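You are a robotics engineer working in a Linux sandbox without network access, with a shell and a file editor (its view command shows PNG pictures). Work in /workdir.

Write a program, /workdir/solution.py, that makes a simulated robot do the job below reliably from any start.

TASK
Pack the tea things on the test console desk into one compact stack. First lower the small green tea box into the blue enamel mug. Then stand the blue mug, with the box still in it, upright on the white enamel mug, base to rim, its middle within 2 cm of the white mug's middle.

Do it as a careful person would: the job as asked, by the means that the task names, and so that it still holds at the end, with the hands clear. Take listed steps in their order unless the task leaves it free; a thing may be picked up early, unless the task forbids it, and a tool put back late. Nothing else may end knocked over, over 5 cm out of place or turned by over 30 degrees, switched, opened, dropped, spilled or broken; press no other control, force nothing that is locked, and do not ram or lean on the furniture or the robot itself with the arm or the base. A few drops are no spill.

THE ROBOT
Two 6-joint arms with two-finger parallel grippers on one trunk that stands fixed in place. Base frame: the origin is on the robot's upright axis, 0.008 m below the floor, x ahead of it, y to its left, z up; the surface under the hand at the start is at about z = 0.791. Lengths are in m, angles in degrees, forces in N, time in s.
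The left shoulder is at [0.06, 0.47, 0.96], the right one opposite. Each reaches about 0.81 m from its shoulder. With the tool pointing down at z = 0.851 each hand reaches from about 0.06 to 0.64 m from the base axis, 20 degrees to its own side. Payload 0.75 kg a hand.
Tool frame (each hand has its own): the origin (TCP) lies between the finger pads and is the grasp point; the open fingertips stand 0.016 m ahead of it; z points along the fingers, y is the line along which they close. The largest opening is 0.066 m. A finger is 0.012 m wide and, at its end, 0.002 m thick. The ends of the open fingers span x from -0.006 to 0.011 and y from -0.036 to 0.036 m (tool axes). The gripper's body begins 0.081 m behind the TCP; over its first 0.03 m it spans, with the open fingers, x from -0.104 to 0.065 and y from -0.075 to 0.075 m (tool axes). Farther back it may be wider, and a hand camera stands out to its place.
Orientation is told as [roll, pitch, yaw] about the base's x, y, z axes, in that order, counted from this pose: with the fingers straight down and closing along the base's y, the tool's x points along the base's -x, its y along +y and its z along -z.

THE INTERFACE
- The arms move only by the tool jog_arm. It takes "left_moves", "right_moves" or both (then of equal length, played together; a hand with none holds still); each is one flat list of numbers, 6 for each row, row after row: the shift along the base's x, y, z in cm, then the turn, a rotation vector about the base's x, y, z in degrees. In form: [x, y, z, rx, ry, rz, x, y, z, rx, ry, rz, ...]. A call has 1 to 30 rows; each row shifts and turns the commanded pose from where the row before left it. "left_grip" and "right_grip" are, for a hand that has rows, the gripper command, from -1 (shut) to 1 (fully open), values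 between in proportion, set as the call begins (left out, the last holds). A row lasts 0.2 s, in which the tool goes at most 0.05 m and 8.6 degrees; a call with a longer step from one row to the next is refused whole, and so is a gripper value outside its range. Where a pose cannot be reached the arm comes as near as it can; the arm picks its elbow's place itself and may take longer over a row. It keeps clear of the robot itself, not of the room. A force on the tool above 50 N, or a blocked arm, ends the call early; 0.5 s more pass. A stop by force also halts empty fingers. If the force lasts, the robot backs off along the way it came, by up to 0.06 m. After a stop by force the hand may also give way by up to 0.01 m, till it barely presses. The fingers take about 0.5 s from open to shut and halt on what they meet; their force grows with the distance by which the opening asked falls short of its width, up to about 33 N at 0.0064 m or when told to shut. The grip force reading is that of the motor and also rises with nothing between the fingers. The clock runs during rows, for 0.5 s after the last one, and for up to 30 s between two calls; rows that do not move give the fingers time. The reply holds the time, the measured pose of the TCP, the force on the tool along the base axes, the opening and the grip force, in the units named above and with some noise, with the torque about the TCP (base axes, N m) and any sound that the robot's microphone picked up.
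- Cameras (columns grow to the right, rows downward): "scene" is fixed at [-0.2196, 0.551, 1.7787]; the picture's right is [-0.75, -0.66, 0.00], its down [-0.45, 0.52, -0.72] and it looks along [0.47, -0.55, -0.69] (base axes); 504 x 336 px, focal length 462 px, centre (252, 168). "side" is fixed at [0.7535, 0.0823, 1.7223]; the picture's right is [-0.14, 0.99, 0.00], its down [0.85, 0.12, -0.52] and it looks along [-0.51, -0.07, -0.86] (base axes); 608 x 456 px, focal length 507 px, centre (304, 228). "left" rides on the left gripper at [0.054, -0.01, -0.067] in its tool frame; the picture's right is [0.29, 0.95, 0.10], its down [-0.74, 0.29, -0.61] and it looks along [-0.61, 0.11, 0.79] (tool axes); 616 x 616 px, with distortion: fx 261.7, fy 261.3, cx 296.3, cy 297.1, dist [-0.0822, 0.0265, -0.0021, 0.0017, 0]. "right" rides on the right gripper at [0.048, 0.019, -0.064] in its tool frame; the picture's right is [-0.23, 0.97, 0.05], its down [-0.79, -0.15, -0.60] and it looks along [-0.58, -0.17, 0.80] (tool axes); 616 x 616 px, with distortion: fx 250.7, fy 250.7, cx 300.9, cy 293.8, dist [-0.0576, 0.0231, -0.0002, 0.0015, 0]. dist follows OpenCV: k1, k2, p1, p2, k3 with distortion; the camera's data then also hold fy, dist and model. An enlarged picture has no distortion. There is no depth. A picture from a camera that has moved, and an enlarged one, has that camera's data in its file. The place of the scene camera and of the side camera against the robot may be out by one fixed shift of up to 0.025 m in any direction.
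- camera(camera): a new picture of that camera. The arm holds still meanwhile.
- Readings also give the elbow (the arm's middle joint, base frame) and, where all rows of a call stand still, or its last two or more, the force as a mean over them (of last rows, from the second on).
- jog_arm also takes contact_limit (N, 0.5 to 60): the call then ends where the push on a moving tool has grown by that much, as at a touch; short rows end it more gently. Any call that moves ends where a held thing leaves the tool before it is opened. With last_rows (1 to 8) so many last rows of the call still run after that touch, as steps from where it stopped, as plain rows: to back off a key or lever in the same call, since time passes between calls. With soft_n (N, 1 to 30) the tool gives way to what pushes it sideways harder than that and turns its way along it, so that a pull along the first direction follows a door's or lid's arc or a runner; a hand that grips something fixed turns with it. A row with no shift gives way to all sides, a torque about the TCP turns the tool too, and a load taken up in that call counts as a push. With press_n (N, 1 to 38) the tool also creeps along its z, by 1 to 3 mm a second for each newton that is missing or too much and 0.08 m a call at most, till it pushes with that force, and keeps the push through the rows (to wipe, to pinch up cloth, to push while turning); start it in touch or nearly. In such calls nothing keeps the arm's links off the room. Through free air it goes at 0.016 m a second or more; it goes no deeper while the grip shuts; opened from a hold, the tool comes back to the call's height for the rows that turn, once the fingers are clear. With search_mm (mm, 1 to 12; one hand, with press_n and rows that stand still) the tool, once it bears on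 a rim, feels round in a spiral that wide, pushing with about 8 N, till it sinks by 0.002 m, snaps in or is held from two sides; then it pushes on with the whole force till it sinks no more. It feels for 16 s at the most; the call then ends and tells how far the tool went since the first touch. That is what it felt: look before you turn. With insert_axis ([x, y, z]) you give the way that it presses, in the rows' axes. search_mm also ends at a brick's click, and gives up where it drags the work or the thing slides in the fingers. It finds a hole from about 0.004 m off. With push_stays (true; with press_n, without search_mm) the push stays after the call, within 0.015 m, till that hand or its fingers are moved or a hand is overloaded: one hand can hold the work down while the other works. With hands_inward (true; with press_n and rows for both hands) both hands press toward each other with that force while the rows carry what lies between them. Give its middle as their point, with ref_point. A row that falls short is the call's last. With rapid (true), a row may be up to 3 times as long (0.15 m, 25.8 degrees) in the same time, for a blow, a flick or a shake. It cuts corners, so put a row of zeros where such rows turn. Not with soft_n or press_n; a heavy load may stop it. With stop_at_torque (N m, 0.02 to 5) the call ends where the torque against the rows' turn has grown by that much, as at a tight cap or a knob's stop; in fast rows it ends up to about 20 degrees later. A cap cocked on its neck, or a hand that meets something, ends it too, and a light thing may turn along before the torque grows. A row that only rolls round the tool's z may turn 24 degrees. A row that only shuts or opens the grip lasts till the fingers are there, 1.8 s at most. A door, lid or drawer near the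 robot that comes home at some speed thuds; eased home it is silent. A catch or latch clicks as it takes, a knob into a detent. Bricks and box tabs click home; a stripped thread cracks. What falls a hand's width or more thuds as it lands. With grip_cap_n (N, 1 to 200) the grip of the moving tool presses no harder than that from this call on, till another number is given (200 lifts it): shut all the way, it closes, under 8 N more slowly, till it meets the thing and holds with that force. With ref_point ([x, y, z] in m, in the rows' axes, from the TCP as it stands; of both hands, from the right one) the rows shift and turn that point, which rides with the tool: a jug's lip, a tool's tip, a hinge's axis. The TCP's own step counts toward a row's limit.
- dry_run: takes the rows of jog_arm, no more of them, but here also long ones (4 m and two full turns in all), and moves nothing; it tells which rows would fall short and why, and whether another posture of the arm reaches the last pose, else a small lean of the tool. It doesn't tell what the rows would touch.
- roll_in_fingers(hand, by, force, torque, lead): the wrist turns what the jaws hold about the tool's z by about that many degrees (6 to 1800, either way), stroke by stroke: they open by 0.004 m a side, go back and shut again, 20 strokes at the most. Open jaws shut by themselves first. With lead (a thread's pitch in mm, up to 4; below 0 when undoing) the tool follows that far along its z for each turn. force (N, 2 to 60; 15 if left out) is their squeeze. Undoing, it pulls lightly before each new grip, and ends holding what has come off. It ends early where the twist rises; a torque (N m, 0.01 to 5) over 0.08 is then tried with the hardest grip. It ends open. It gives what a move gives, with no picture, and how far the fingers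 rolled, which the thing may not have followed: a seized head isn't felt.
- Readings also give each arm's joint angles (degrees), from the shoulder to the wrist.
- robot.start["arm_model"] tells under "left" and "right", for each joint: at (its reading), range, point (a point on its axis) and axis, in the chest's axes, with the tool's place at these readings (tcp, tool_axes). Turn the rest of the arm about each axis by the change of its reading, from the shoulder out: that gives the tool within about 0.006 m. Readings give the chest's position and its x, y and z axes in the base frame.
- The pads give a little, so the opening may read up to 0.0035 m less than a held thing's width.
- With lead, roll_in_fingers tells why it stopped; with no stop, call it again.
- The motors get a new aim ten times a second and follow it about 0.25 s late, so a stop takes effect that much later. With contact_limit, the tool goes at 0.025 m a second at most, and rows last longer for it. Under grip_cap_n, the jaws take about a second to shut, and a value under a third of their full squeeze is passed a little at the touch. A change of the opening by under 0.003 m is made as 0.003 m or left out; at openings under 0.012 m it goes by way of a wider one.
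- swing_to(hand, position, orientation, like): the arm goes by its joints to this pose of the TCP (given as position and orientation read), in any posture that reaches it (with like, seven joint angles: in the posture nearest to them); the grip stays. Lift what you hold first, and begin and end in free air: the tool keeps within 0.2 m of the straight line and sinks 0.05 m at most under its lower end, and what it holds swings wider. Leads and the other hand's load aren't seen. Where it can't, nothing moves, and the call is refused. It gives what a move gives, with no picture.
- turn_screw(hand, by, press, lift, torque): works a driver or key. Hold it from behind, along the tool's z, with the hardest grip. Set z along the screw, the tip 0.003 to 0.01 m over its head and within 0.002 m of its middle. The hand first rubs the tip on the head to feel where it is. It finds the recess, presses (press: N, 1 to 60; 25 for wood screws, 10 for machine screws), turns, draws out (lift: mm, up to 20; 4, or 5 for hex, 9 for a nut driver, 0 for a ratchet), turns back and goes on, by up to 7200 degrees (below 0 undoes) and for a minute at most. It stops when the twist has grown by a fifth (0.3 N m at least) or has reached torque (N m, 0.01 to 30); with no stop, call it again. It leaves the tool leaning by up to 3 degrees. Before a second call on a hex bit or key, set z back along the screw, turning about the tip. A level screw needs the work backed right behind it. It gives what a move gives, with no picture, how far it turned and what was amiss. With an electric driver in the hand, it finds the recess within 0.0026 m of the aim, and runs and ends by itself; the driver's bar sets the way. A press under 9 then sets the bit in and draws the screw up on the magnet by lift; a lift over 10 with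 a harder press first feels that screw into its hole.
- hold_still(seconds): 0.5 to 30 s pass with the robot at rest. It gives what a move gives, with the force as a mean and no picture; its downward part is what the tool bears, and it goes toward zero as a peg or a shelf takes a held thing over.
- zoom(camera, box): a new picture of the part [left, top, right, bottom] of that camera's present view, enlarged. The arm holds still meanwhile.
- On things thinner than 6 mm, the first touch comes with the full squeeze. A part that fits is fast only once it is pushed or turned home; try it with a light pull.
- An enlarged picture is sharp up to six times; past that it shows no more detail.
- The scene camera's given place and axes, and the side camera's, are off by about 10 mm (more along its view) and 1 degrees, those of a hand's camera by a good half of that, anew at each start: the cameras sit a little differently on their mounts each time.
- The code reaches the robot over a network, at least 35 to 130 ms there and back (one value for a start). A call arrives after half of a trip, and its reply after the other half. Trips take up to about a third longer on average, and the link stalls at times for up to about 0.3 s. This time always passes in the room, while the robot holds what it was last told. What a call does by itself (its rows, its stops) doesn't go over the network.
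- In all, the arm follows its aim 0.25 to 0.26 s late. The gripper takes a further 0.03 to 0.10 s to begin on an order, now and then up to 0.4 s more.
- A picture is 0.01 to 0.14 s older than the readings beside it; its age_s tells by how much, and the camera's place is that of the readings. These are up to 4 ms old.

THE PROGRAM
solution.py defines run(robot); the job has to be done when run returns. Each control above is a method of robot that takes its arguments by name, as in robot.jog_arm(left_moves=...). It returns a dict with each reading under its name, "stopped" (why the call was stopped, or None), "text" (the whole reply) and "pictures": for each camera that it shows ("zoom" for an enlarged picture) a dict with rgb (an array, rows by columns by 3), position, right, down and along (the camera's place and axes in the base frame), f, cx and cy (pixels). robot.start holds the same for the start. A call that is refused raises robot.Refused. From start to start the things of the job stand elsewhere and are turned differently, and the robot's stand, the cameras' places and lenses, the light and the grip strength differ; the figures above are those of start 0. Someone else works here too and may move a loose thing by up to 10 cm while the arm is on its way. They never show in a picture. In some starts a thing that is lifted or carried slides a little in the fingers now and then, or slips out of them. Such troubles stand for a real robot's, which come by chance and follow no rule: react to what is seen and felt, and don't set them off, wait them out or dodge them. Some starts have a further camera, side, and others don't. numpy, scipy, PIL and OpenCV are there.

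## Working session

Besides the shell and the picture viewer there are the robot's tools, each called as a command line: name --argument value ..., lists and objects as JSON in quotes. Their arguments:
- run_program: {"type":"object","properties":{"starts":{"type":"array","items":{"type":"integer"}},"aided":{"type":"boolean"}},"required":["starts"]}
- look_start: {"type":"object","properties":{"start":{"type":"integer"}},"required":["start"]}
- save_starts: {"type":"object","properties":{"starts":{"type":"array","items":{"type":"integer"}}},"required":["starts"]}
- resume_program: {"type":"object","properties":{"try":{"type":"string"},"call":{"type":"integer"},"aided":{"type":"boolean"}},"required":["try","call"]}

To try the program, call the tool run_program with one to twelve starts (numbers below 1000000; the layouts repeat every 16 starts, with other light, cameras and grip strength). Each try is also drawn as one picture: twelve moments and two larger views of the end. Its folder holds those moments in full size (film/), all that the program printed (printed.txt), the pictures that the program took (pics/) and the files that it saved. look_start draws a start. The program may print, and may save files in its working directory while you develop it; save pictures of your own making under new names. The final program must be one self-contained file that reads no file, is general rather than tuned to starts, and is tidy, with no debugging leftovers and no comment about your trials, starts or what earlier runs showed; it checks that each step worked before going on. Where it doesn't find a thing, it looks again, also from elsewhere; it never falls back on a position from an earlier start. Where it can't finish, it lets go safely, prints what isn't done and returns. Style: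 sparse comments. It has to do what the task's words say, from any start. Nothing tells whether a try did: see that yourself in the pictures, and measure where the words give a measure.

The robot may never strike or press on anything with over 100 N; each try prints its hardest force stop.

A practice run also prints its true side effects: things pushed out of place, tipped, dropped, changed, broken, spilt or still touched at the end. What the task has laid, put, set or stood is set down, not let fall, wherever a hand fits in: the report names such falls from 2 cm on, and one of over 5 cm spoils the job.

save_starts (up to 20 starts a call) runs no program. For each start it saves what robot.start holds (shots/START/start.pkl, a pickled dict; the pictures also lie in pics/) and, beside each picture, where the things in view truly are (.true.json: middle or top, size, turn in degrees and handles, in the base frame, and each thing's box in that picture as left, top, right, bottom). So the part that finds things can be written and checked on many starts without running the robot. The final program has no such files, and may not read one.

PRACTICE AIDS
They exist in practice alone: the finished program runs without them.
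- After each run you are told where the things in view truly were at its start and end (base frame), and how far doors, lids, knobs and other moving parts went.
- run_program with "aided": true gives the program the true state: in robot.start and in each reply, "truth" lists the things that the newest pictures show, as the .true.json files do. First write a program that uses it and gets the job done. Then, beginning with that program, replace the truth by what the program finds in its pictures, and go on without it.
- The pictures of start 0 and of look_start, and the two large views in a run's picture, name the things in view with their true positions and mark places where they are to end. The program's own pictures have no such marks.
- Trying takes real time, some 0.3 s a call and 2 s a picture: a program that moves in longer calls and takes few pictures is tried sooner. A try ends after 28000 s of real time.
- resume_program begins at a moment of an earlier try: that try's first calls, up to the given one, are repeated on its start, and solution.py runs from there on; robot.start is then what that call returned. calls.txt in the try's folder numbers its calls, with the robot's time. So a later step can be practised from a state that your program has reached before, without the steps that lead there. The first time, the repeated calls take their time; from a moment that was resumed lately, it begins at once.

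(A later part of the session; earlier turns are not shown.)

View /tmp/scene0.png

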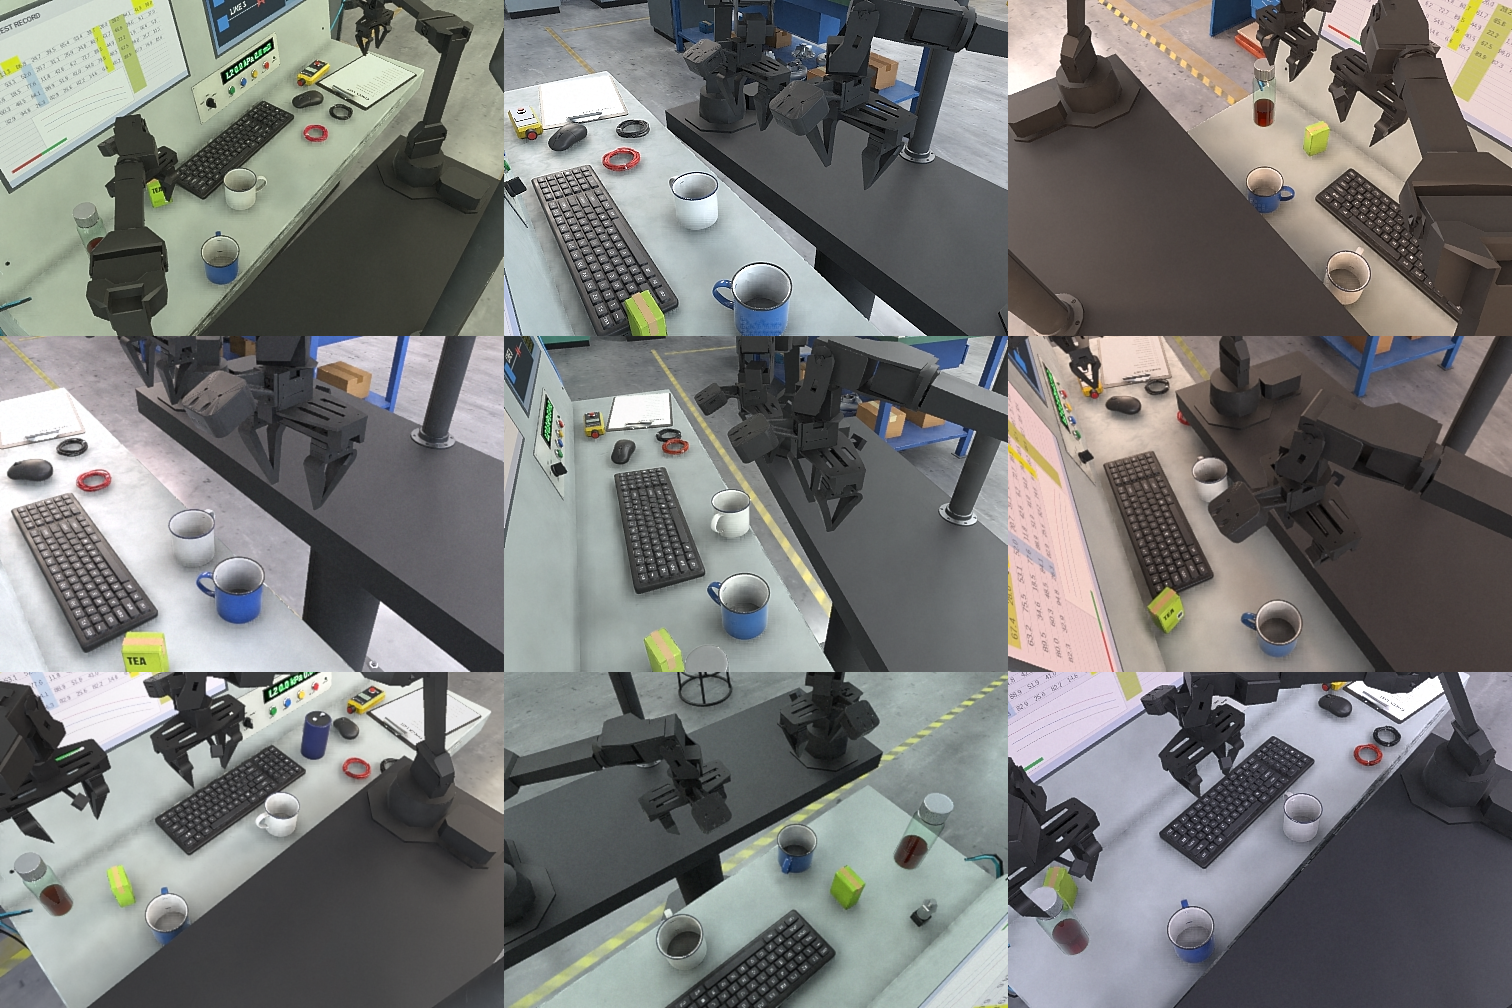

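View /tmp/scene1.png

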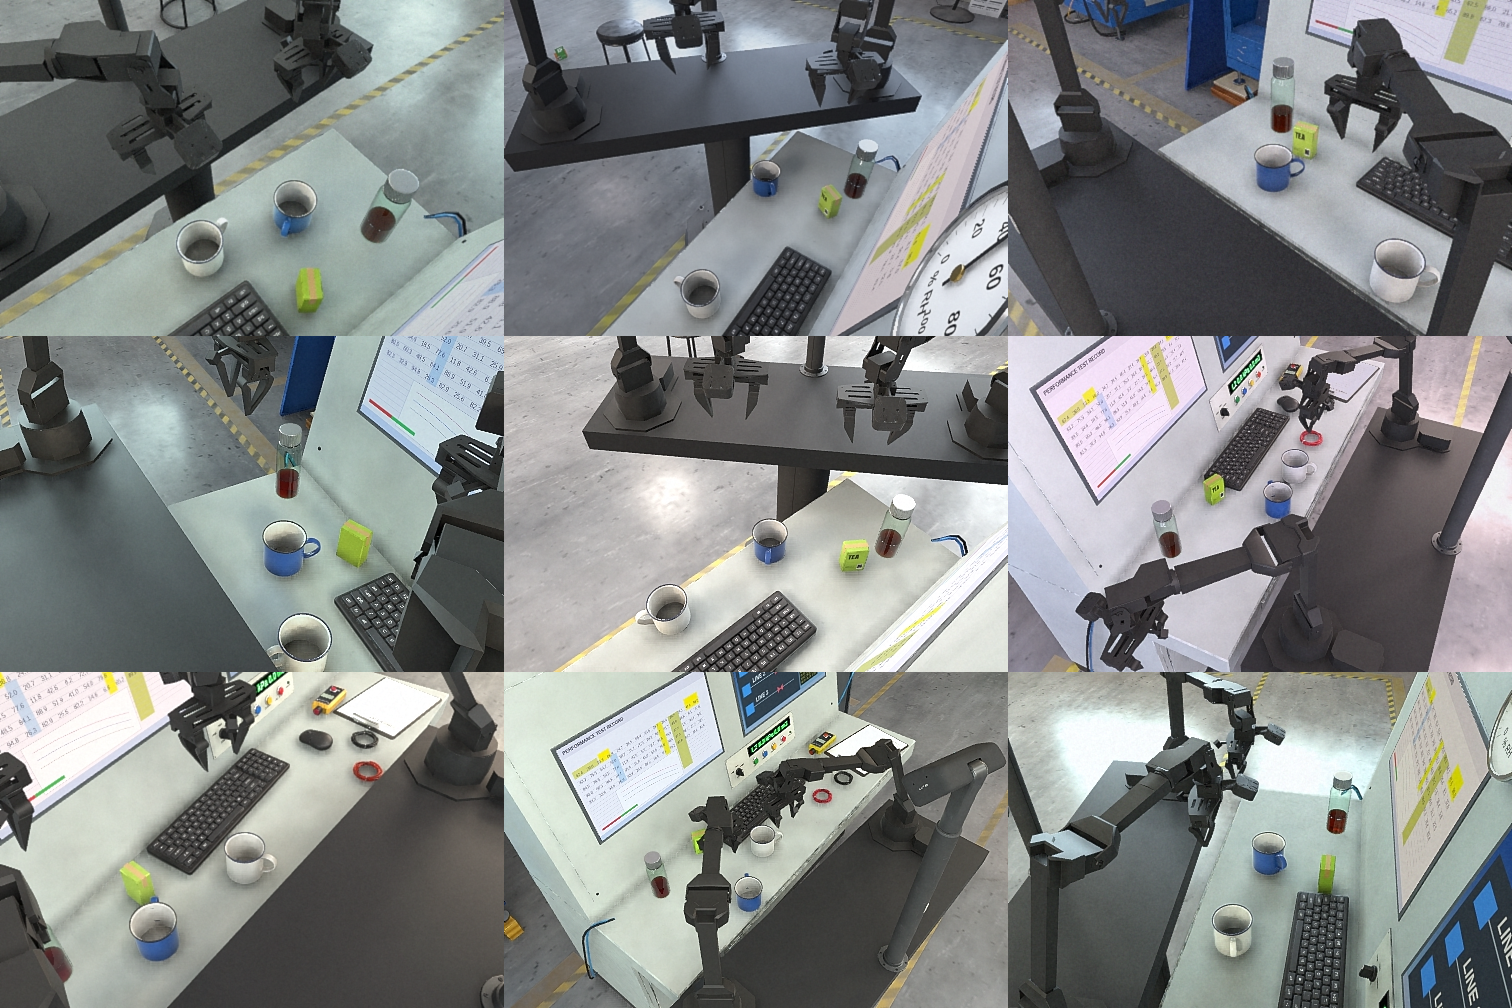

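View /tmp/side0.png

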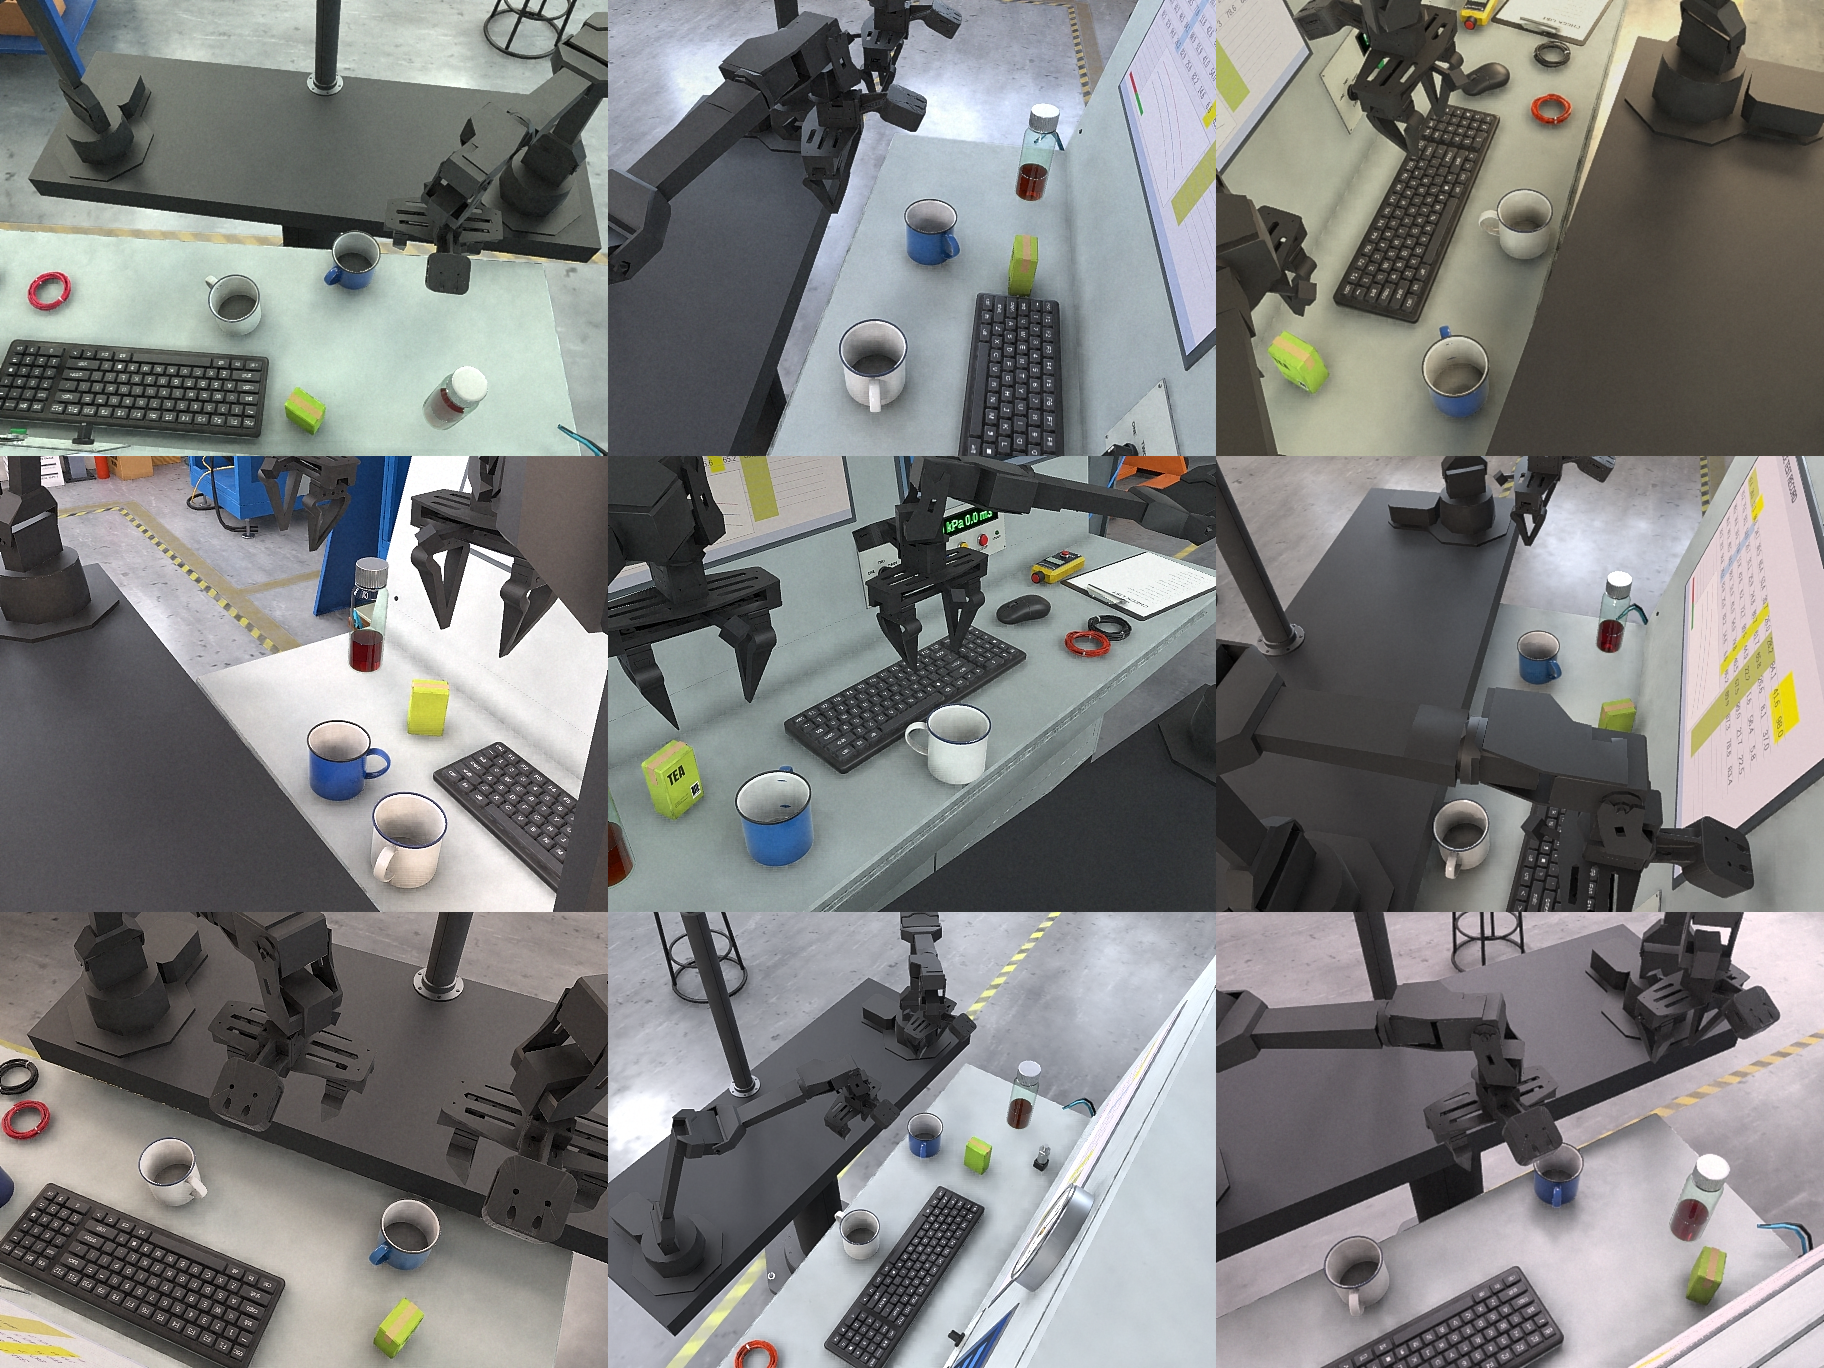

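```bash
cd /workdir; python3 -c "
from PIL import Image
import os
for cam in ('left','right'):
    w=h=400
    M=Image.new('RGB',(w*4,h*4))
    for i in range(16):
        f=f'shots/{i}/pics/000_{cam}.png'
        M.paste(Image.open(f).resize((w,h),Image.LANCZOS),(w*(i%4),h*(i//4)))
    M.save(f'/tmp/{cam}.png')
"
```

```text
(no output)
```

View /tmp/left.png

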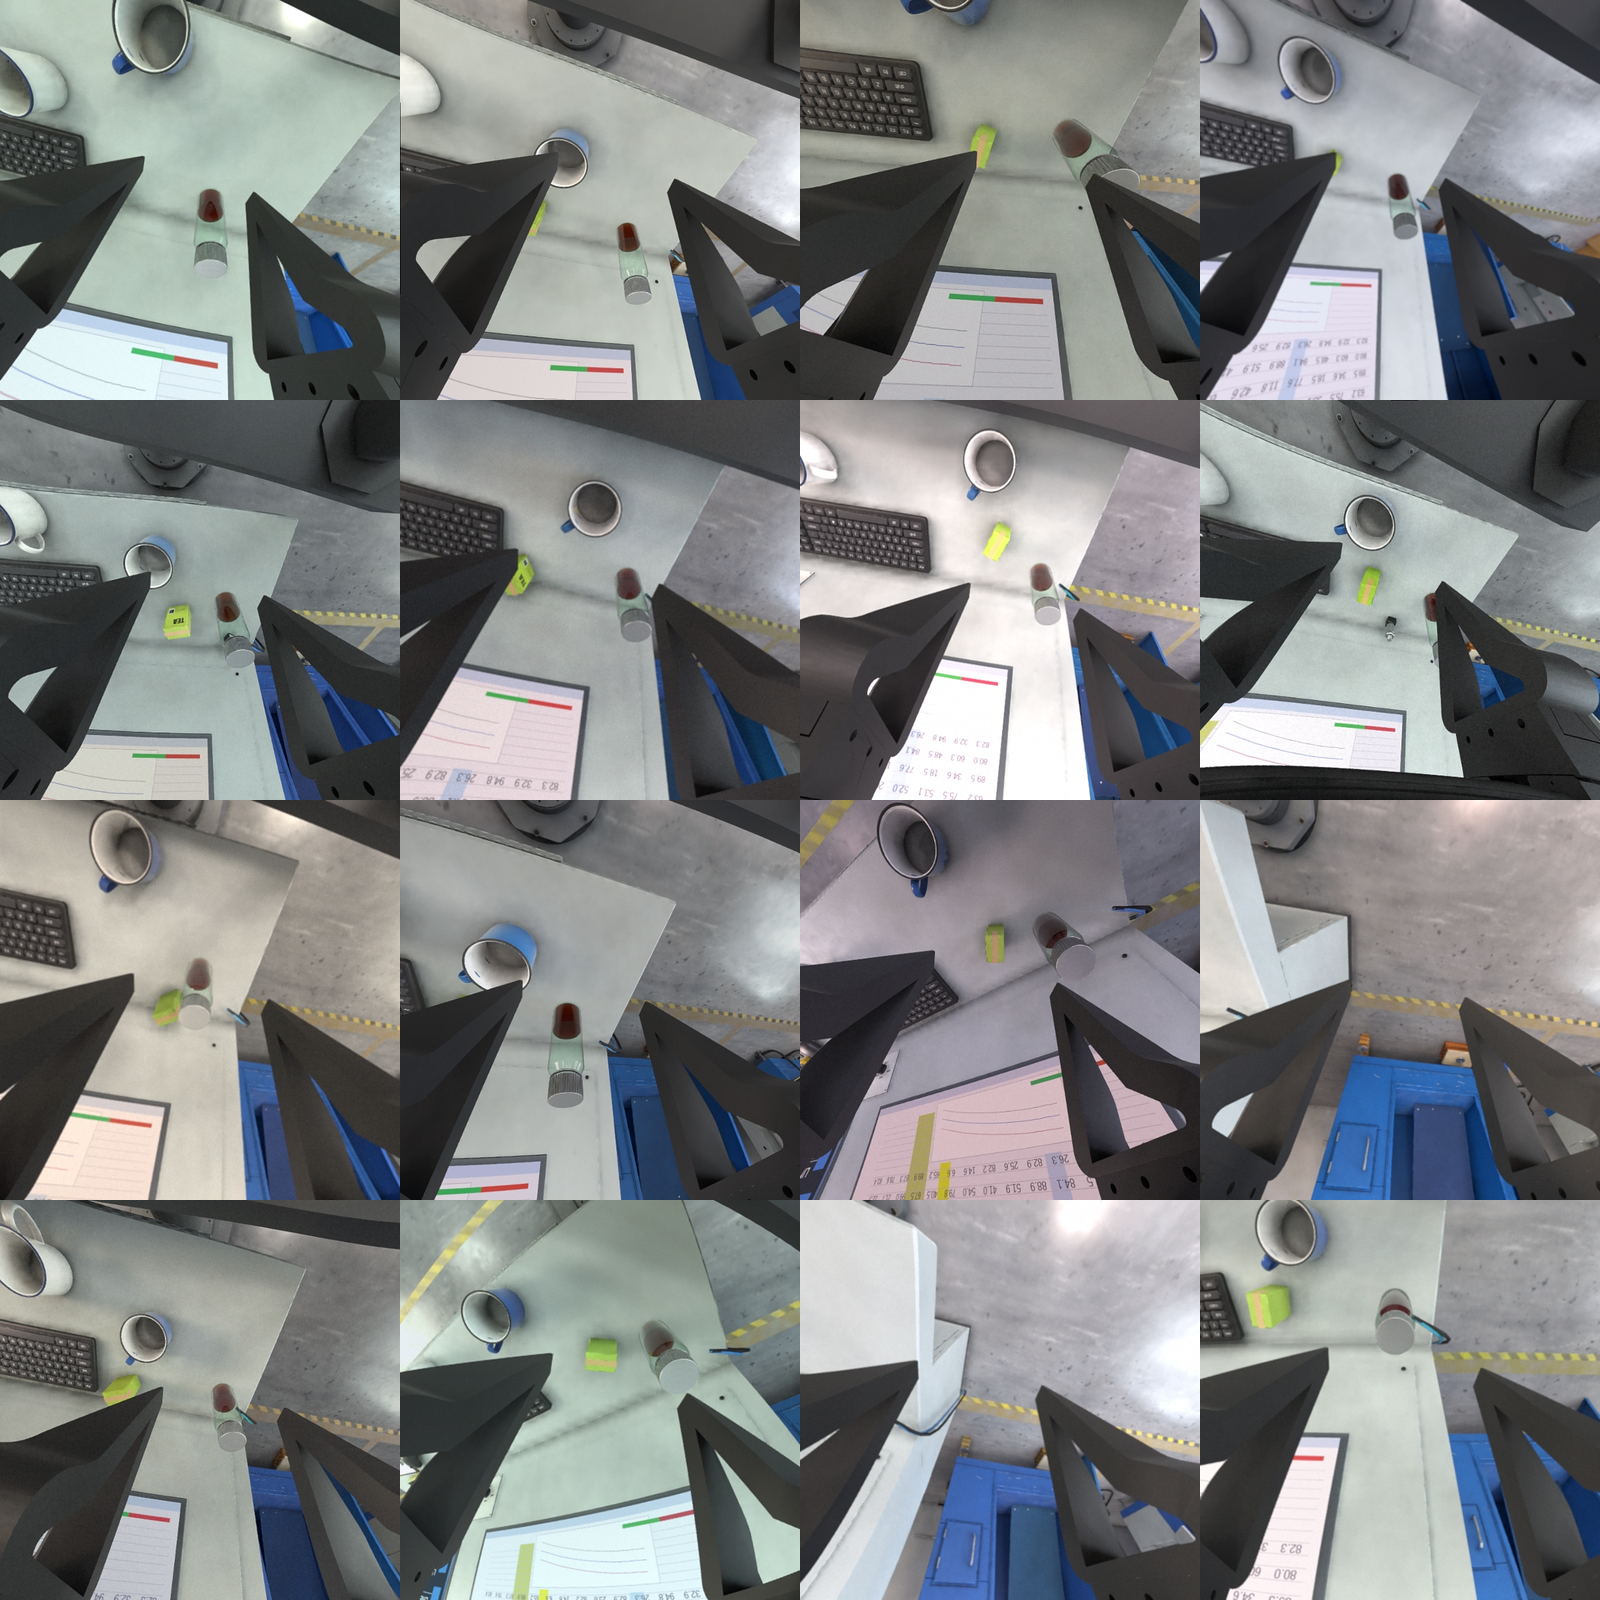

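```bash
mkdir -p /workdir/dev && cd /workdir && cat > solution.py <<'E'
import numpy as np, pickle, time, os, sys
from scipy.spatial.transform import Rotation as Rot
def run(robot):
    log=[('start',{},robot.start)]
    def call(name,**k):
        t=time.time()
        try:
            r=getattr(robot,name)(**k)
        except robot.Refused as e:
            print('REFUSED',name,e); return None
        log.append((name,k,r))
        print('--',name,{a:(b if not isinstance(b,list) or len(b)<13 else '...') for a,b in k.items()},'%.1fs'%(time.time()-t),list(r.get('pictures',{})))
        return r
    def show(r,h='left'):
        print('   ',r['time'],r[h+'_position'],r[h+'_orientation'],r[h+'_contact_force'],r[h+'_gripper_width'],r['stopped'])
    print(os.getcwd(),sys.version,os.cpu_count())
    print(str(robot.start['truth'])[:600])
    T=robot.start['truth']
    things=T['things'] if isinstance(T,dict) else T
    for cam in ('scene','side'):
        p=robot.start['pictures'][cam]
        for t in things:
            if 'mug' in t['name'] or 'tea box' in t['name']:
                d=np.array(t['centre'])-p['position']; z=d@p['along']
                u=p['cx']+p['f']*(d@p['right'])/z; v=p['cy']+p['f']*(d@p['down'])/z; h=p['f']*0.08/z
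                r=call('zoom',camera=cam,box=[int(u-h),int(v-h),int(u+h),int(v+h)])
    print(r['text']); print({a:(b if a!='rgb' else b.shape) for a,b in r['pictures']['zoom'].items()}, list(r))
    r=call('dry_run',left_moves=[30,-30,-10,0,0,0]); print(r['text'],list(r))
    r=call('dry_run',left_moves=[-15,0,-30,0,0,0]); print(r['text'],list(r))
    r=call('dry_run',left_moves=[0,0,-1,0,0,0]); print(r['text'],list(r))
    r=call('jog_arm',left_moves=[0,0,0,0,0,0]); print(r['text'],list(r)); show(r)
    for m in ([0,0,-2,0,0,0],[0,0,-2,0,0,0],[0,0,2,0,0,0],[0,0,2,0,0,0],[.3,0,0,0,0,0],[.3,0,0,0,0,0],[.3,0,0,0,0,0],[.3,0,0,0,0,0],[-.3,0,0,0,0,0],[-.3,0,0,0,0,0],[-.3,0,0,0,0,0],[-.3,0,0,0,0,0]):
        r=call('jog_arm',left_moves=m); show(r)
    r=call('hold_still',seconds=2); show(r)
    for g in (1,0.5,0,-0.5,-1,1):
        r=call('jog_arm',left_moves=[0]*18,left_grip=g,right_moves=[0]*18,right_grip=g); show(r)
        if 'left' not in r.get('pictures',{}):
            r=call('camera',camera='left')
            r=call('camera',camera='right')
    print(r['text'],list(r))
    r=call('zoom',camera='left',box=[150,100,450,400]); print({a:(b if a!='rgb' else b.shape) for a,b in r['pictures']['zoom'].items()})
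    pickle.dump(log,open('log.pkl','wb'))
E
```

```text
(no output)
```

run_program --starts '[4]' --aided true

```text
start 4: the program ran to its end; ended at 22 s after 42 calls; force stops 0; side effects: none; picture: runs/002_start4/film.png
truly, at the start (base frame, m): small tea box middle [0.525, 0.205, 0.837], turned -68.0 degrees; enamel mug middle [0.383, 0.12, 0.835], turned -42.0 degrees; enamel mug middle [0.343, -0.143, 0.835], turned 44.0 degrees; lid middle [0.466, 0.323, 0.975], turned -128.0 degrees; glass tea flask middle [0.466, 0.323, 0.889], turned -128.0 degrees; keyboard middle [0.522, -0.235, 0.806], turned -84.0 degrees
truly, at the end (base frame, m): small tea box middle [0.525, 0.205, 0.837], turned -68.0 degrees; enamel mug middle [0.383, 0.12, 0.835], turned -42.0 degrees; enamel mug middle [0.343, -0.143, 0.835], turned 44.0 degrees; lid middle [0.466, 0.323, 0.975], turned -128.0 degrees; glass tea flask middle [0.466, 0.323, 0.889], turned -128.0 degrees; keyboard middle [0.522, -0.235, 0.806], turned -84.0 degrees
 0.066 None
-- jog_arm {'left_moves': [-0.3, 0, 0, 0, 0, 0]} 0.6s []
    9.1 [0.2917, 0.2109, 1.1156] [0.1, 0.2, 0.0] [3.5, -1.9, 3.1] 0.066 None
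-- jog_arm {'left_moves': [-0.3, 0, 0, 0, 0, 0]} 0.6s []
    9.8 [0.2896, 0.2102, 1.1138] [0.4, 0.4, -0.1] [8.6, -6.9, 5.7] 0.066 None
-- jog_arm {'left_moves': [-0.3, 0, 0, 0, 0, 0]} 0.6s []
    10.6 [0.2871, 0.2095, 1.1119] [0.7, 0.7, 0.0] [9.1, -10.2, 7.6] 0.066 None
-- hold_still {'seconds': 2} 1.8s []
    13.2 [0.287, 0.2095, 1.1118] [0.7, 0.7, 0.0] [11.0, -9.6, 7.8] 0.066 None
-- jog_arm {'left_moves': '...', 'left_grip': 1, 'right_moves': '...', 'right_grip': 1} 0.8s []
    14.3 [0.287, 0.2095, 1.1118] [0.7, 0.7, 0.0] [9.3, -9.1, 7.7] 0.066 None
-- camera {'camera': 'left'} 0.7s ['left']
-- camera {'camera': 'right'} 0.6s ['right']
-- jog_arm {'left_moves': '...', 'left_grip': 0.5, 'right_moves': '...', 'right_grip': 0.5} 1.1s []
    15.8 [0.2864, 0.2088, 1.1116] [0.5, 0.8, -0.1] [8.4, -10.3, 6.2] 0.0499 None
-- camera {'camera': 'left'} 0.9s ['left']
-- camera {'camera': 'right'} 0.7s ['right']
-- jog_arm {'left_moves': '...', 'left_grip': 0, 'right_moves': '...', 'right_grip': 0} 1.0s []
    17.3 [0.2872, 0.2096, 1.1117] [0.7, 0.6, 0.0] [9.4, -8.4, 7.3] 0.0329 None
-- camera {'camera': 'left'} 0.7s ['left']
-- camera {'camera': 'right'} 0.6s ['right']
-- jog_arm {'left_moves': '...', 'left_grip': -0.5, 'right_moves': '...', 'right_grip': -0.5} 1.1s []
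    18.8 [0.2866, 0.209, 1.1118] [0.6, 0.8, -0.1] [7.1, -11.9, 5.8] 0.017 None
-- camera {'camera': 'left'} 0.7s ['left']
-- camera {'camera': 'right'} 0.6s ['right']
-- jog_arm {'left_moves': '...', 'left_grip': -1, 'right_moves': '...', 'right_grip': -1} 1.1s []
    20.3 [0.2861, 0.2095, 1.1118] [0.7, 0.9, -0.1] [4.5, -4.3, 0.1] 0.0 None
-- camera {'camera': 'left'} 0.7s ['left']
-- camera {'camera': 'right'} 0.6s ['right']
-- jog_arm {'left_moves': '...', 'left_grip': 1, 'right_moves': '...', 'right_grip': 1} 1.2s []
    22.0 [0.2862, 0.2096, 1.1107] [0.8, 1.0, -0.1] [9.4, -11.9, 9.0] 0.066 None
-- camera {'camera': 'left'} 0.8s ['left']
-- camera {'camera': 'right'} 0.6s ['right']
taken ['stopped', 'text', 'taken', 'truth', 'pictures']
-- zoom {'camera': 'left', 'box': [150, 100, 450, 400]} 0.6s ['zoom']
{'position': array([0.2433, 0.1947, 1.1743]), 'right': array([-0.2225,  0.9747,  0.0236]), 'down': array([0.807 , 0.1705, 0.5653]), 'along': array([ 0.547 ,  0.1448, -0.8246]), 'f': 499.5, 'cx': 330.6, 'cy': 435.1, 'age_s': 0.104, 'rgb': (616, 616, 3)}
```

```bash
cd /workdir; ls runs/002_start4 runs/002_start4/pics; head -62 runs/002_start4/printed.txt | cut -c1-700; python3 -c "
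import pickle,numpy as np
from PIL import Image
L=pickle.load(open('runs/002_start4/log.pkl','rb'))
ims=[r['pictures']['zoom']['rgb'] for n,k,r in L if n=='zoom'][:6]
print([i.shape for i in ims])
M=Image.new('RGB',(1500,1000))
for i,im in enumerate(ims): M.paste(Image.fromarray(im).resize((500,500),Image.LANCZOS),(500*(i%3),500*(i//3)))
M.save('/tmp/a.png')
"
```

```text
runs/002_start4:
calls.txt
film
film.png
log.pkl
pics
printed.txt
solution.py

runs/002_start4/pics:
000_left.json
000_left.png
000_right.json
000_right.png
000_scene.json
000_scene.png
000_side.json
000_side.png
001_zoom.json
001_zoom.png
002_zoom.json
002_zoom.png
003_zoom.json
003_zoom.png
004_zoom.json
004_zoom.png
005_zoom.json
005_zoom.png
026_left.json
026_left.png
027_right.json
027_right.png
030_left.json
030_left.png
031_right.json
031_right.png
033_left.json
033_left.png
034_right.json
034_right.png
036_left.json
036_left.png
037_right.json
037_right.png
039_left.json
039_left.png
040_right.json
040_right.png
043_left.json
043_left.png
044_right.json
044_right.png
045_zoom.json
045_zoom.png
/workdir/runs/002_start4 3.13.15 (main, Aug  5 2026, 12:25:43) [GCC 15.3.0] 2
[{'name': 'small tea box', 'centre': [0.525, 0.205, 0.837], 'size': [0.059, 0.038, 0.091], 'yaw': -68.0, 'tilt': 0, 'foot_top_z': [0.792, 0.883]}, {'name': 'enamel mug', 'centre': [0.383, 0.12, 0.835], 'size': [0.127, 0.092, 0.086], 'yaw': -42.0, 'tilt': 0, 'foot_top_z': [0.792, 0.878], 'handles': [[0.428, 0.079, 0.846]]}, {'name': 'enamel mug', 'centre': [0.343, -0.143, 0.835], 'size': [0.127, 0.092, 0.086], 'yaw': 44.0, 'tilt': 0, 'foot_top_z': [0.792, 0.878], 'handles': [[0.387, -0.101, 0.846]]}, {'name': 'lid', 'centre': [0.466, 0.323, 0.975], 'size': [0.053, 0.053, 0.031], 'yaw': -128.0, 
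REFUSED zoom 362 is not a number from 0 to 336
-- zoom {'camera': 'scene', 'box': [188, 217, 271, 299]} 0.4s ['zoom']
-- zoom {'camera': 'scene', 'box': [188, 141, 253, 205]} 0.3s ['zoom']
-- zoom {'camera': 'side', 'box': [12, 269, 126, 384]} 0.4s ['zoom']
-- zoom {'camera': 'side', 'box': [115, 295, 235, 415]} 0.4s ['zoom']
-- zoom {'camera': 'side', 'box': [287, 234, 392, 340]} 0.4s ['zoom']
4.30 times; it has an f, cx and cy of its own
{'position': array([-0.1754,  0.3751,  1.4372]), 'right': array([-0.652 , -0.7582,  0.    ]), 'down': array([-0.4242,  0.3648, -0.8288]), 'along': array([ 0.6284, -0.5404, -0.5595]), 'f': 2669.1, 'cx': 151.3, 'cy': -25.8, 'age_s': 0.132, 'rgb': (456, 608, 3)} ['stopped', 'text', '4.30 times; it has an f, cx and cy of its own', 'truth', 'pictures']
-- dry_run {'left_moves': [30, -30, -10, 0, 0, 0]} 0.1s []
left hand would fall short: row 1 (row 1: the arm is stretched; short by 0.254 m and 0.0 degrees; no clear posture reaches the last pose from here) ['stopped', 'text', 'left hand would fall short', 'truth', 'pictures']
-- dry_run {'left_moves': [-15, 0, -30, 0, 0, 0]} 0.1s []
left hand would fall short: row 1 (row 1: the arm would meet the robot's body; short by 0.038 m and 0.0 degrees; no clear posture reaches the last pose from here) ['stopped', 'text', 'left hand would fall short', 'truth', 'pictures']
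-- dry_run {'left_moves': [0, 0, -1, 0, 0, 0]} 0.1s []
every row is in reach ['stopped', 'text', 'every row is in reach', 'truth', 'pictures']
-- jog_arm {'left_moves': [0, 0, 0, 0, 0, 0]} 0.6s []
time: 1.3
left_position: [0.2845, 0.2117, 1.1149]
left_orientation: [0.4, 0.4, 0.0]
left_contact_force: [2.3, 1.0, -0.3]
left_mean force: [1.1, 0.4, 0.62]
left_ft_torque: [0.02, 0.16, -0.05]
left_gripper_width: 0.066
left_grip_force: 0.1
left_joint angles: [49.0, -2.0, 0.0, 81.9, 0.1, 100.7, 48.9]
left_elbow: [0.0922, 0.4332, 1.2619]
right_position: [0.2858, -0.0504, 1.0621]
right_orientation: [-0.7, 0.3, 0.1]
right_contact_force: [6.7, 12.3, 9.2]
right_mean force: [7.14, 12.7, 8.59]
right_ft_torque: [-0.36, 0.26, -0.01]
right_gripper_width: 0.066
right_grip_force: 0.2
right_joint angles: [61.7, 25.9, 0.0, 53.0, 0.0, 101.9, 61.6]
right_elbow: [0.1471, -0.307, 1.2041]
left joints allow a turn about the tool's z of: [220.0, -120.0]
chest position: [0.0, -0.0002, 0.96]
chest axes: [[1.0, 0.0, 0.0], [0.0, 1.0, 0.0], [0.0, 0.0, 1.0]] ['stopped', 'text', 'time', 'left_position', 'left_orientation', 'left_contact_force', 'left_mean force', 'left_ft_torque', 'left_gripper_width', 'left_grip_force', 'left_joint angles', 'left_elbow', 'right_position', 'right_orientation', 'right_contact_force', 'right_mean force', 'right_ft_torque', 'right_gripper_width', 'right_grip_force', 'right_joint angles', 'right_elbow', "left joints allow a turn about the tool's z of", 'chest position', 'chest axes', 'truth', 'pictures']
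    1.3 [0.2845, 0.2117, 1.1149] [0.4, 0.4, 0.0] [2.3, 1.0, -0.3] 0.066 None
-- jog_arm {'left_moves': [0, 0, -2, 0, 0, 0]} 0.7s []
    2.2 [0.2854, 0.2105, 1.0946] [0.7, 0.7, 0.0] [8.5, -9.7, 7.2] 0.066 None
-- jog_arm {'left_moves': [0, 0, -2, 0, 0, 0]} 0.6s []
    3.0 [0.2857, 0.21, 1.0735] [0.9, 0.9, 0.0] [8.8, -11.1, 7.6] 0.066 None
-- jog_arm {'left_moves': [0, 0, 2, 0, 0, 0]} 0.6s []
    3.8 [0.2847, 0.2111, 1.0883] [1.0, 1.0, 0.0] [-0.8, 3.1, -8.3] 0.066 None
-- jog_arm {'left_moves': [0, 0, 2, 0, 0, 0]} 0.6s []
    4.5 [0.2843, 0.2119, 1.1114] [0.5, 0.6, 0.0] [-6.2, 6.5, -9.8] 0.066 None
-- jog_arm {'left_moves': [0.3, 0, 0, 0, 0, 0]} 0.6s []
    5.3 [0.2855, 0.2117, 1.115] [0.2, 0.2, 0.0] [-8.7, 8.0, -10.2] 0.066 None
-- jog_arm {'left_moves': [0.3, 0, 0, 0, 0, 0]} 0.7s []
    6.0 [0.2876, 0.2119, 1.1159] [0.1, 0.1, 0.0] [-10.9, 10.0, -10.4] 0.066 None
-- jog_arm {'left_moves': [0.3, 0, 0, 0, 0, 0]} 0.6s []
    6.8 [0.2904, 0.2117, 1.1167] [0.0, 0.1, -0.1] [-9.5, 9.7, -11.3] 0.066 None
-- jog_arm {'left_moves': [0.3, 0, 0, 0, 0, 0]} 0.6s []
    7.6 [0.2928, 0.2121, 1.1155] [0.1, 0.2, 0.0] [-10.5, 10.1, -10.0] 0.066 None
-- jog_arm {'left_moves': [-0.3, 0, 0, 0, 0, 0]} 0.6s []
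    8.3 [0.2928, 0.2121, 1.1156] [0.1, 0.2, 0.0] [-4.3, 5.2, -5.8] 0.066 None
-- jog_arm {'left_moves': [-0.3, 0, 0, 0, 0, 0]} 0.6s []
    9.1 [0.2917, 0.2109, 1.1156] [0.1, 0.2, 0.0] [3.5, -1.9, 3.1] 0.066 None
-- jog_arm {'left_moves': [-0.3, 0, 0, 0, 0, 0]} 0.6s []
    9.8 [0.2896, 0.2102, 1.1138] [0.4, 0.4, -0.1] [8.6, -6.9, 5.7] 0.066 None
[(336, 504, 3), (336, 504, 3), (456, 608, 3), (456, 608, 3), (456, 608, 3), (616, 616, 3)]
```

View /tmp/a.png

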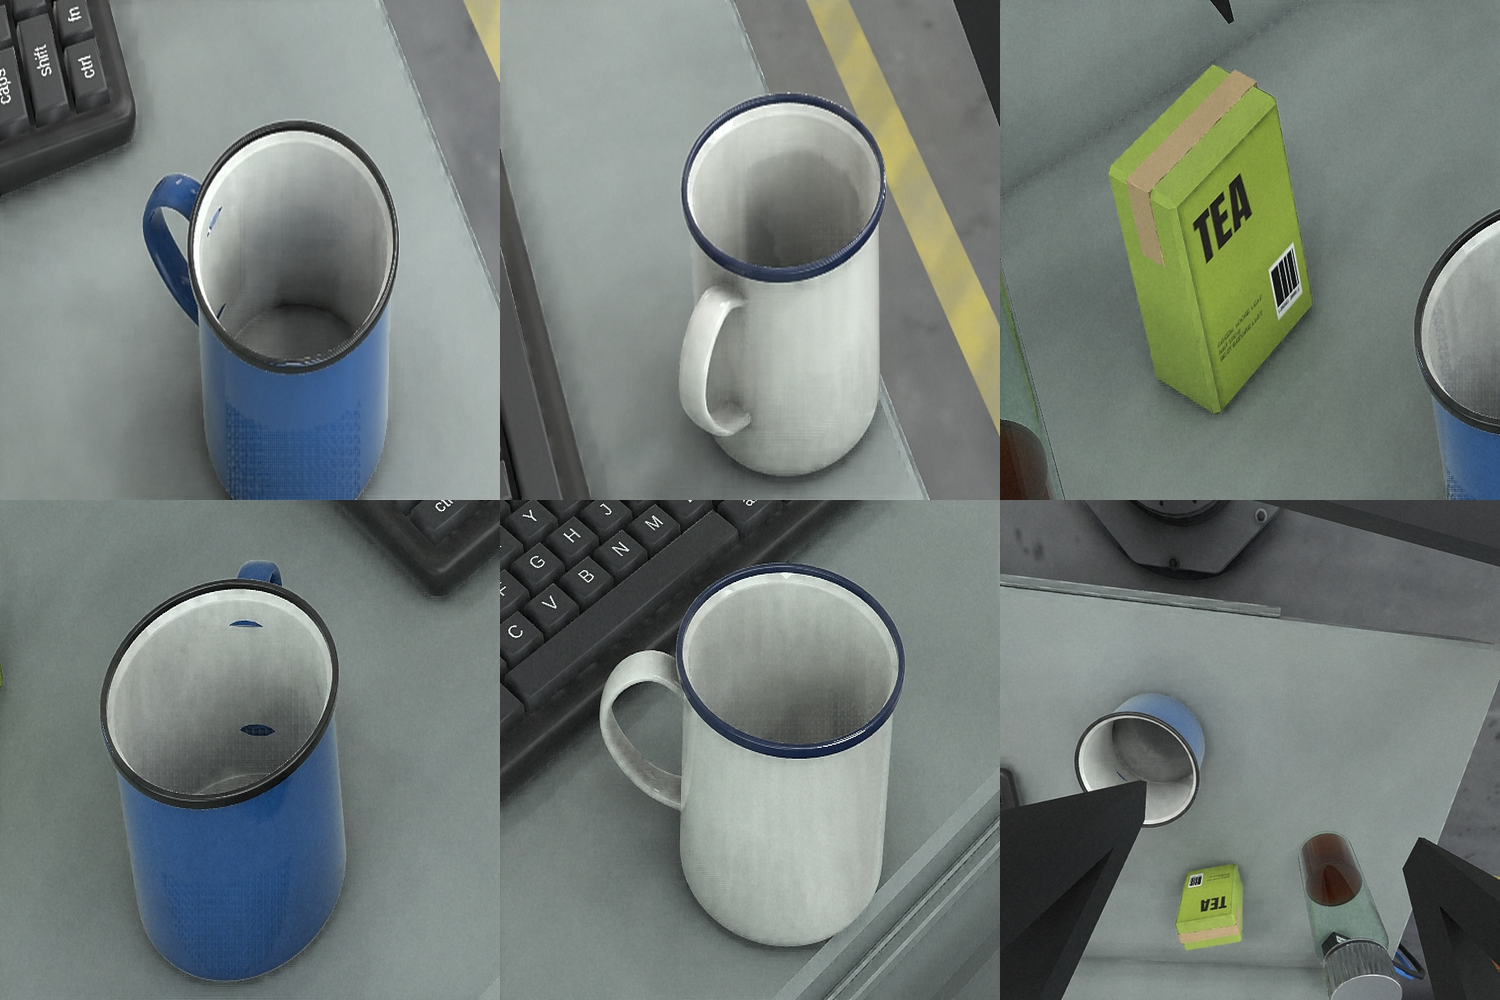

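```bash
cd /workdir; cat > dev/mont.py <<'E'
import sys
from PIL import Image
def mont(fs,cols,w,out='/tmp/a.png'):
    ims=[Image.open(f) if isinstance(f,str) else Image.fromarray(f) for f in fs]
    h=max(int(w*i.size[1]/i.size[0]) for i in ims)
    rows=(len(ims)+cols-1)//cols
    M=Image.new('RGB',(w*cols,h*rows))
    for k,i in enumerate(ims): M.paste(i.resize((w,int(w*i.size[1]/i.size[0])),Image.LANCZOS),(w*(k%cols),h*(k//cols)))
    M.save(out)
if __name__=='__main__':
    mont(sys.argv[3:],int(sys.argv[1]),int(sys.argv[2]))
E
P=runs/002_start4/pics; python3 dev/mont.py 3 500 $P/026_left.png $P/033_left.png $P/039_left.png $P/027_right.png $P/034_right.png $P/040_right.png
python3 - <<'E'
import pickle,numpy as np
from scipy.spatial.transform import Rotation as Rot
np.set_printoptions(precision=3,suppress=True,linewidth=200)
for s in range(0,20):
    d=pickle.load(open(f'/workdir/shots/{s}/start.pkl','rb'))
    o=[]
    for h in ('left','right'):
        R=Rot.from_euler('xyz',d[h+'_orientation'],degrees=True).as_matrix()@np.diag([-1,1,-1])
        p=d['pictures'][h]
        o+=[R.T@(p['position']-d[h+'_position']),R.T@p['along'],p['f'],p['rgb'].shape[0]]
    print(s,*o,d['pictures']['scene']['f'],d['pictures']['scene']['rgb'].shape,d['pictures']['side']['position'],d['pictures']['side']['f'])
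E
```

```text
0 [ 0.054 -0.01  -0.067] [-0.609  0.104  0.787] 261.7 616 [ 0.048  0.019 -0.065] [-0.575 -0.176  0.799] 250.7 616 461.6 (336, 504, 3) [0.753 0.082 1.722] 506.9
1 [ 0.048 -0.014 -0.067] [-0.564  0.136  0.815] 267.7 616 [ 0.049  0.018 -0.066] [-0.508 -0.163  0.846] 255.6 616 434.4 (336, 504, 3) [ 0.438 -0.566  1.504] 523.9
2 [ 0.053 -0.021 -0.068] [-0.604  0.106  0.79 ] 235.3 616 [ 0.048  0.021 -0.063] [-0.615 -0.103  0.782] 236.0 616 407.9 (336, 504, 3) [0.082 0.354 1.497] 626.4
3 [ 0.052 -0.016 -0.068] [-0.616  0.194  0.763] 233.8 616 [ 0.05   0.02  -0.062] [-0.54  -0.193  0.819] 304.9 616 461.6 (336, 504, 3) [-0.049 -0.48   1.301] 620.4
4 [ 0.044 -0.014 -0.063] [-0.56   0.133  0.818] 261.4 616 [ 0.05   0.018 -0.069] [-0.646 -0.103  0.756] 260.0 616 388.8 (336, 504, 3) [-0.175  0.375  1.437] 620.5
5 [ 0.054 -0.008 -0.064] [-0.582  0.152  0.798] 297.1 616 [ 0.059  0.011 -0.065] [-0.544 -0.21   0.812] 303.2 616 400.7 (336, 504, 3) [ 0.371 -0.661  1.532] 519.0
6 [ 0.055 -0.013 -0.068] [-0.567  0.082  0.82 ] 274.3 616 [ 0.046  0.01  -0.065] [-0.525 -0.099  0.845] 287.0 616 406.8 (336, 504, 3) [0.608 0.086 1.528] 561.5
7 [ 0.051 -0.007 -0.065] [-0.598  0.214  0.772] 244.2 616 [ 0.054  0.012 -0.063] [-0.579 -0.084  0.811] 233.4 616 371.7 (336, 504, 3) [ 0.904 -0.699  2.183] 626.4
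8 [ 0.052 -0.013 -0.064] [-0.548  0.096  0.831] 281.7 616 [ 0.048  0.009 -0.067] [-0.576 -0.182  0.797] 256.5 616 455.1 (336, 504, 3) [ 0.753 -0.208  1.567] 567.3
9 [ 0.049 -0.008 -0.065] [-0.522  0.196  0.83 ] 281.9 616 [ 0.052  0.01  -0.063] [-0.498 -0.178  0.849] 315.1 616 390.2 (336, 504, 3) [ 0.747 -0.788  2.188] 626.4
10 [ 0.047 -0.012 -0.065] [-0.582  0.149  0.8  ] 280.6 616 [ 0.049  0.016 -0.068] [-0.507 -0.192  0.84 ] 309.0 616 336.5 (336, 504, 3) [ 0.289 -0.653  1.331] 599.3
11 [ 0.049 -0.009 -0.063] [-0.614  0.106  0.782] 259.9 616 [ 0.052  0.019 -0.068] [-0.614 -0.178  0.769] 278.1 616 433.9 (336, 504, 3) [0.207 0.978 1.578] 452.3
12 [ 0.052 -0.018 -0.065] [-0.536  0.073  0.841] 273.2 616 [ 0.049  0.008 -0.064] [-0.64  -0.108  0.761] 275.8 616 461.6 (336, 504, 3) [-0.071  0.439  1.298] 626.4
13 [ 0.051 -0.019 -0.066] [-0.584  0.098  0.806] 301.1 616 [ 0.052  0.021 -0.067] [-0.53  -0.198  0.825] 238.1 616 399.8 (336, 504, 3) [ 0.701 -0.565  1.444] 476.6
14 [ 0.045 -0.011 -0.065] [-0.578  0.193  0.793] 252.2 616 [ 0.055  0.016 -0.066] [-0.532 -0.155  0.832] 286.1 616 461.6 (336, 504, 3) [0.68  0.743 1.711] 626.4
15 [ 0.046 -0.012 -0.065] [-0.582  0.088  0.809] 338.8 616 [ 0.052  0.011 -0.063] [-0.555 -0.13   0.822] 275.3 616 461.6 (336, 504, 3) [ 0.278 -0.757  1.564] 626.4
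16 [ 0.053 -0.011 -0.064] [-0.506  0.143  0.85 ] 274.1 616 [ 0.044  0.01  -0.063] [-0.608 -0.189  0.771] 234.4 616 461.6 (336, 504, 3) [ 0.84  -0.588  1.782] 626.4
17 [ 0.049 -0.012 -0.063] [-0.544  0.074  0.836] 268.1 616 [ 0.046  0.018 -0.066] [-0.553 -0.215  0.805] 250.8 616 461.6 (336, 504, 3) [0.793 0.623 1.76 ] 626.4
18 [ 0.053 -0.016 -0.068] [-0.583  0.129  0.803] 250.0 616 [ 0.052  0.011 -0.065] [-0.641 -0.107  0.76 ] 231.0 616 461.6 (336, 504, 3) [ 0.535 -0.438  1.469] 591.9
19 [ 0.05  -0.008 -0.066] [-0.593  0.144  0.792] 288.3 616 [ 0.045  0.012 -0.065] [-0.55  -0.158  0.82 ] 225.1 616 461.6 (336, 504, 3) [-0.285 -0.689  1.463] 626.4
```

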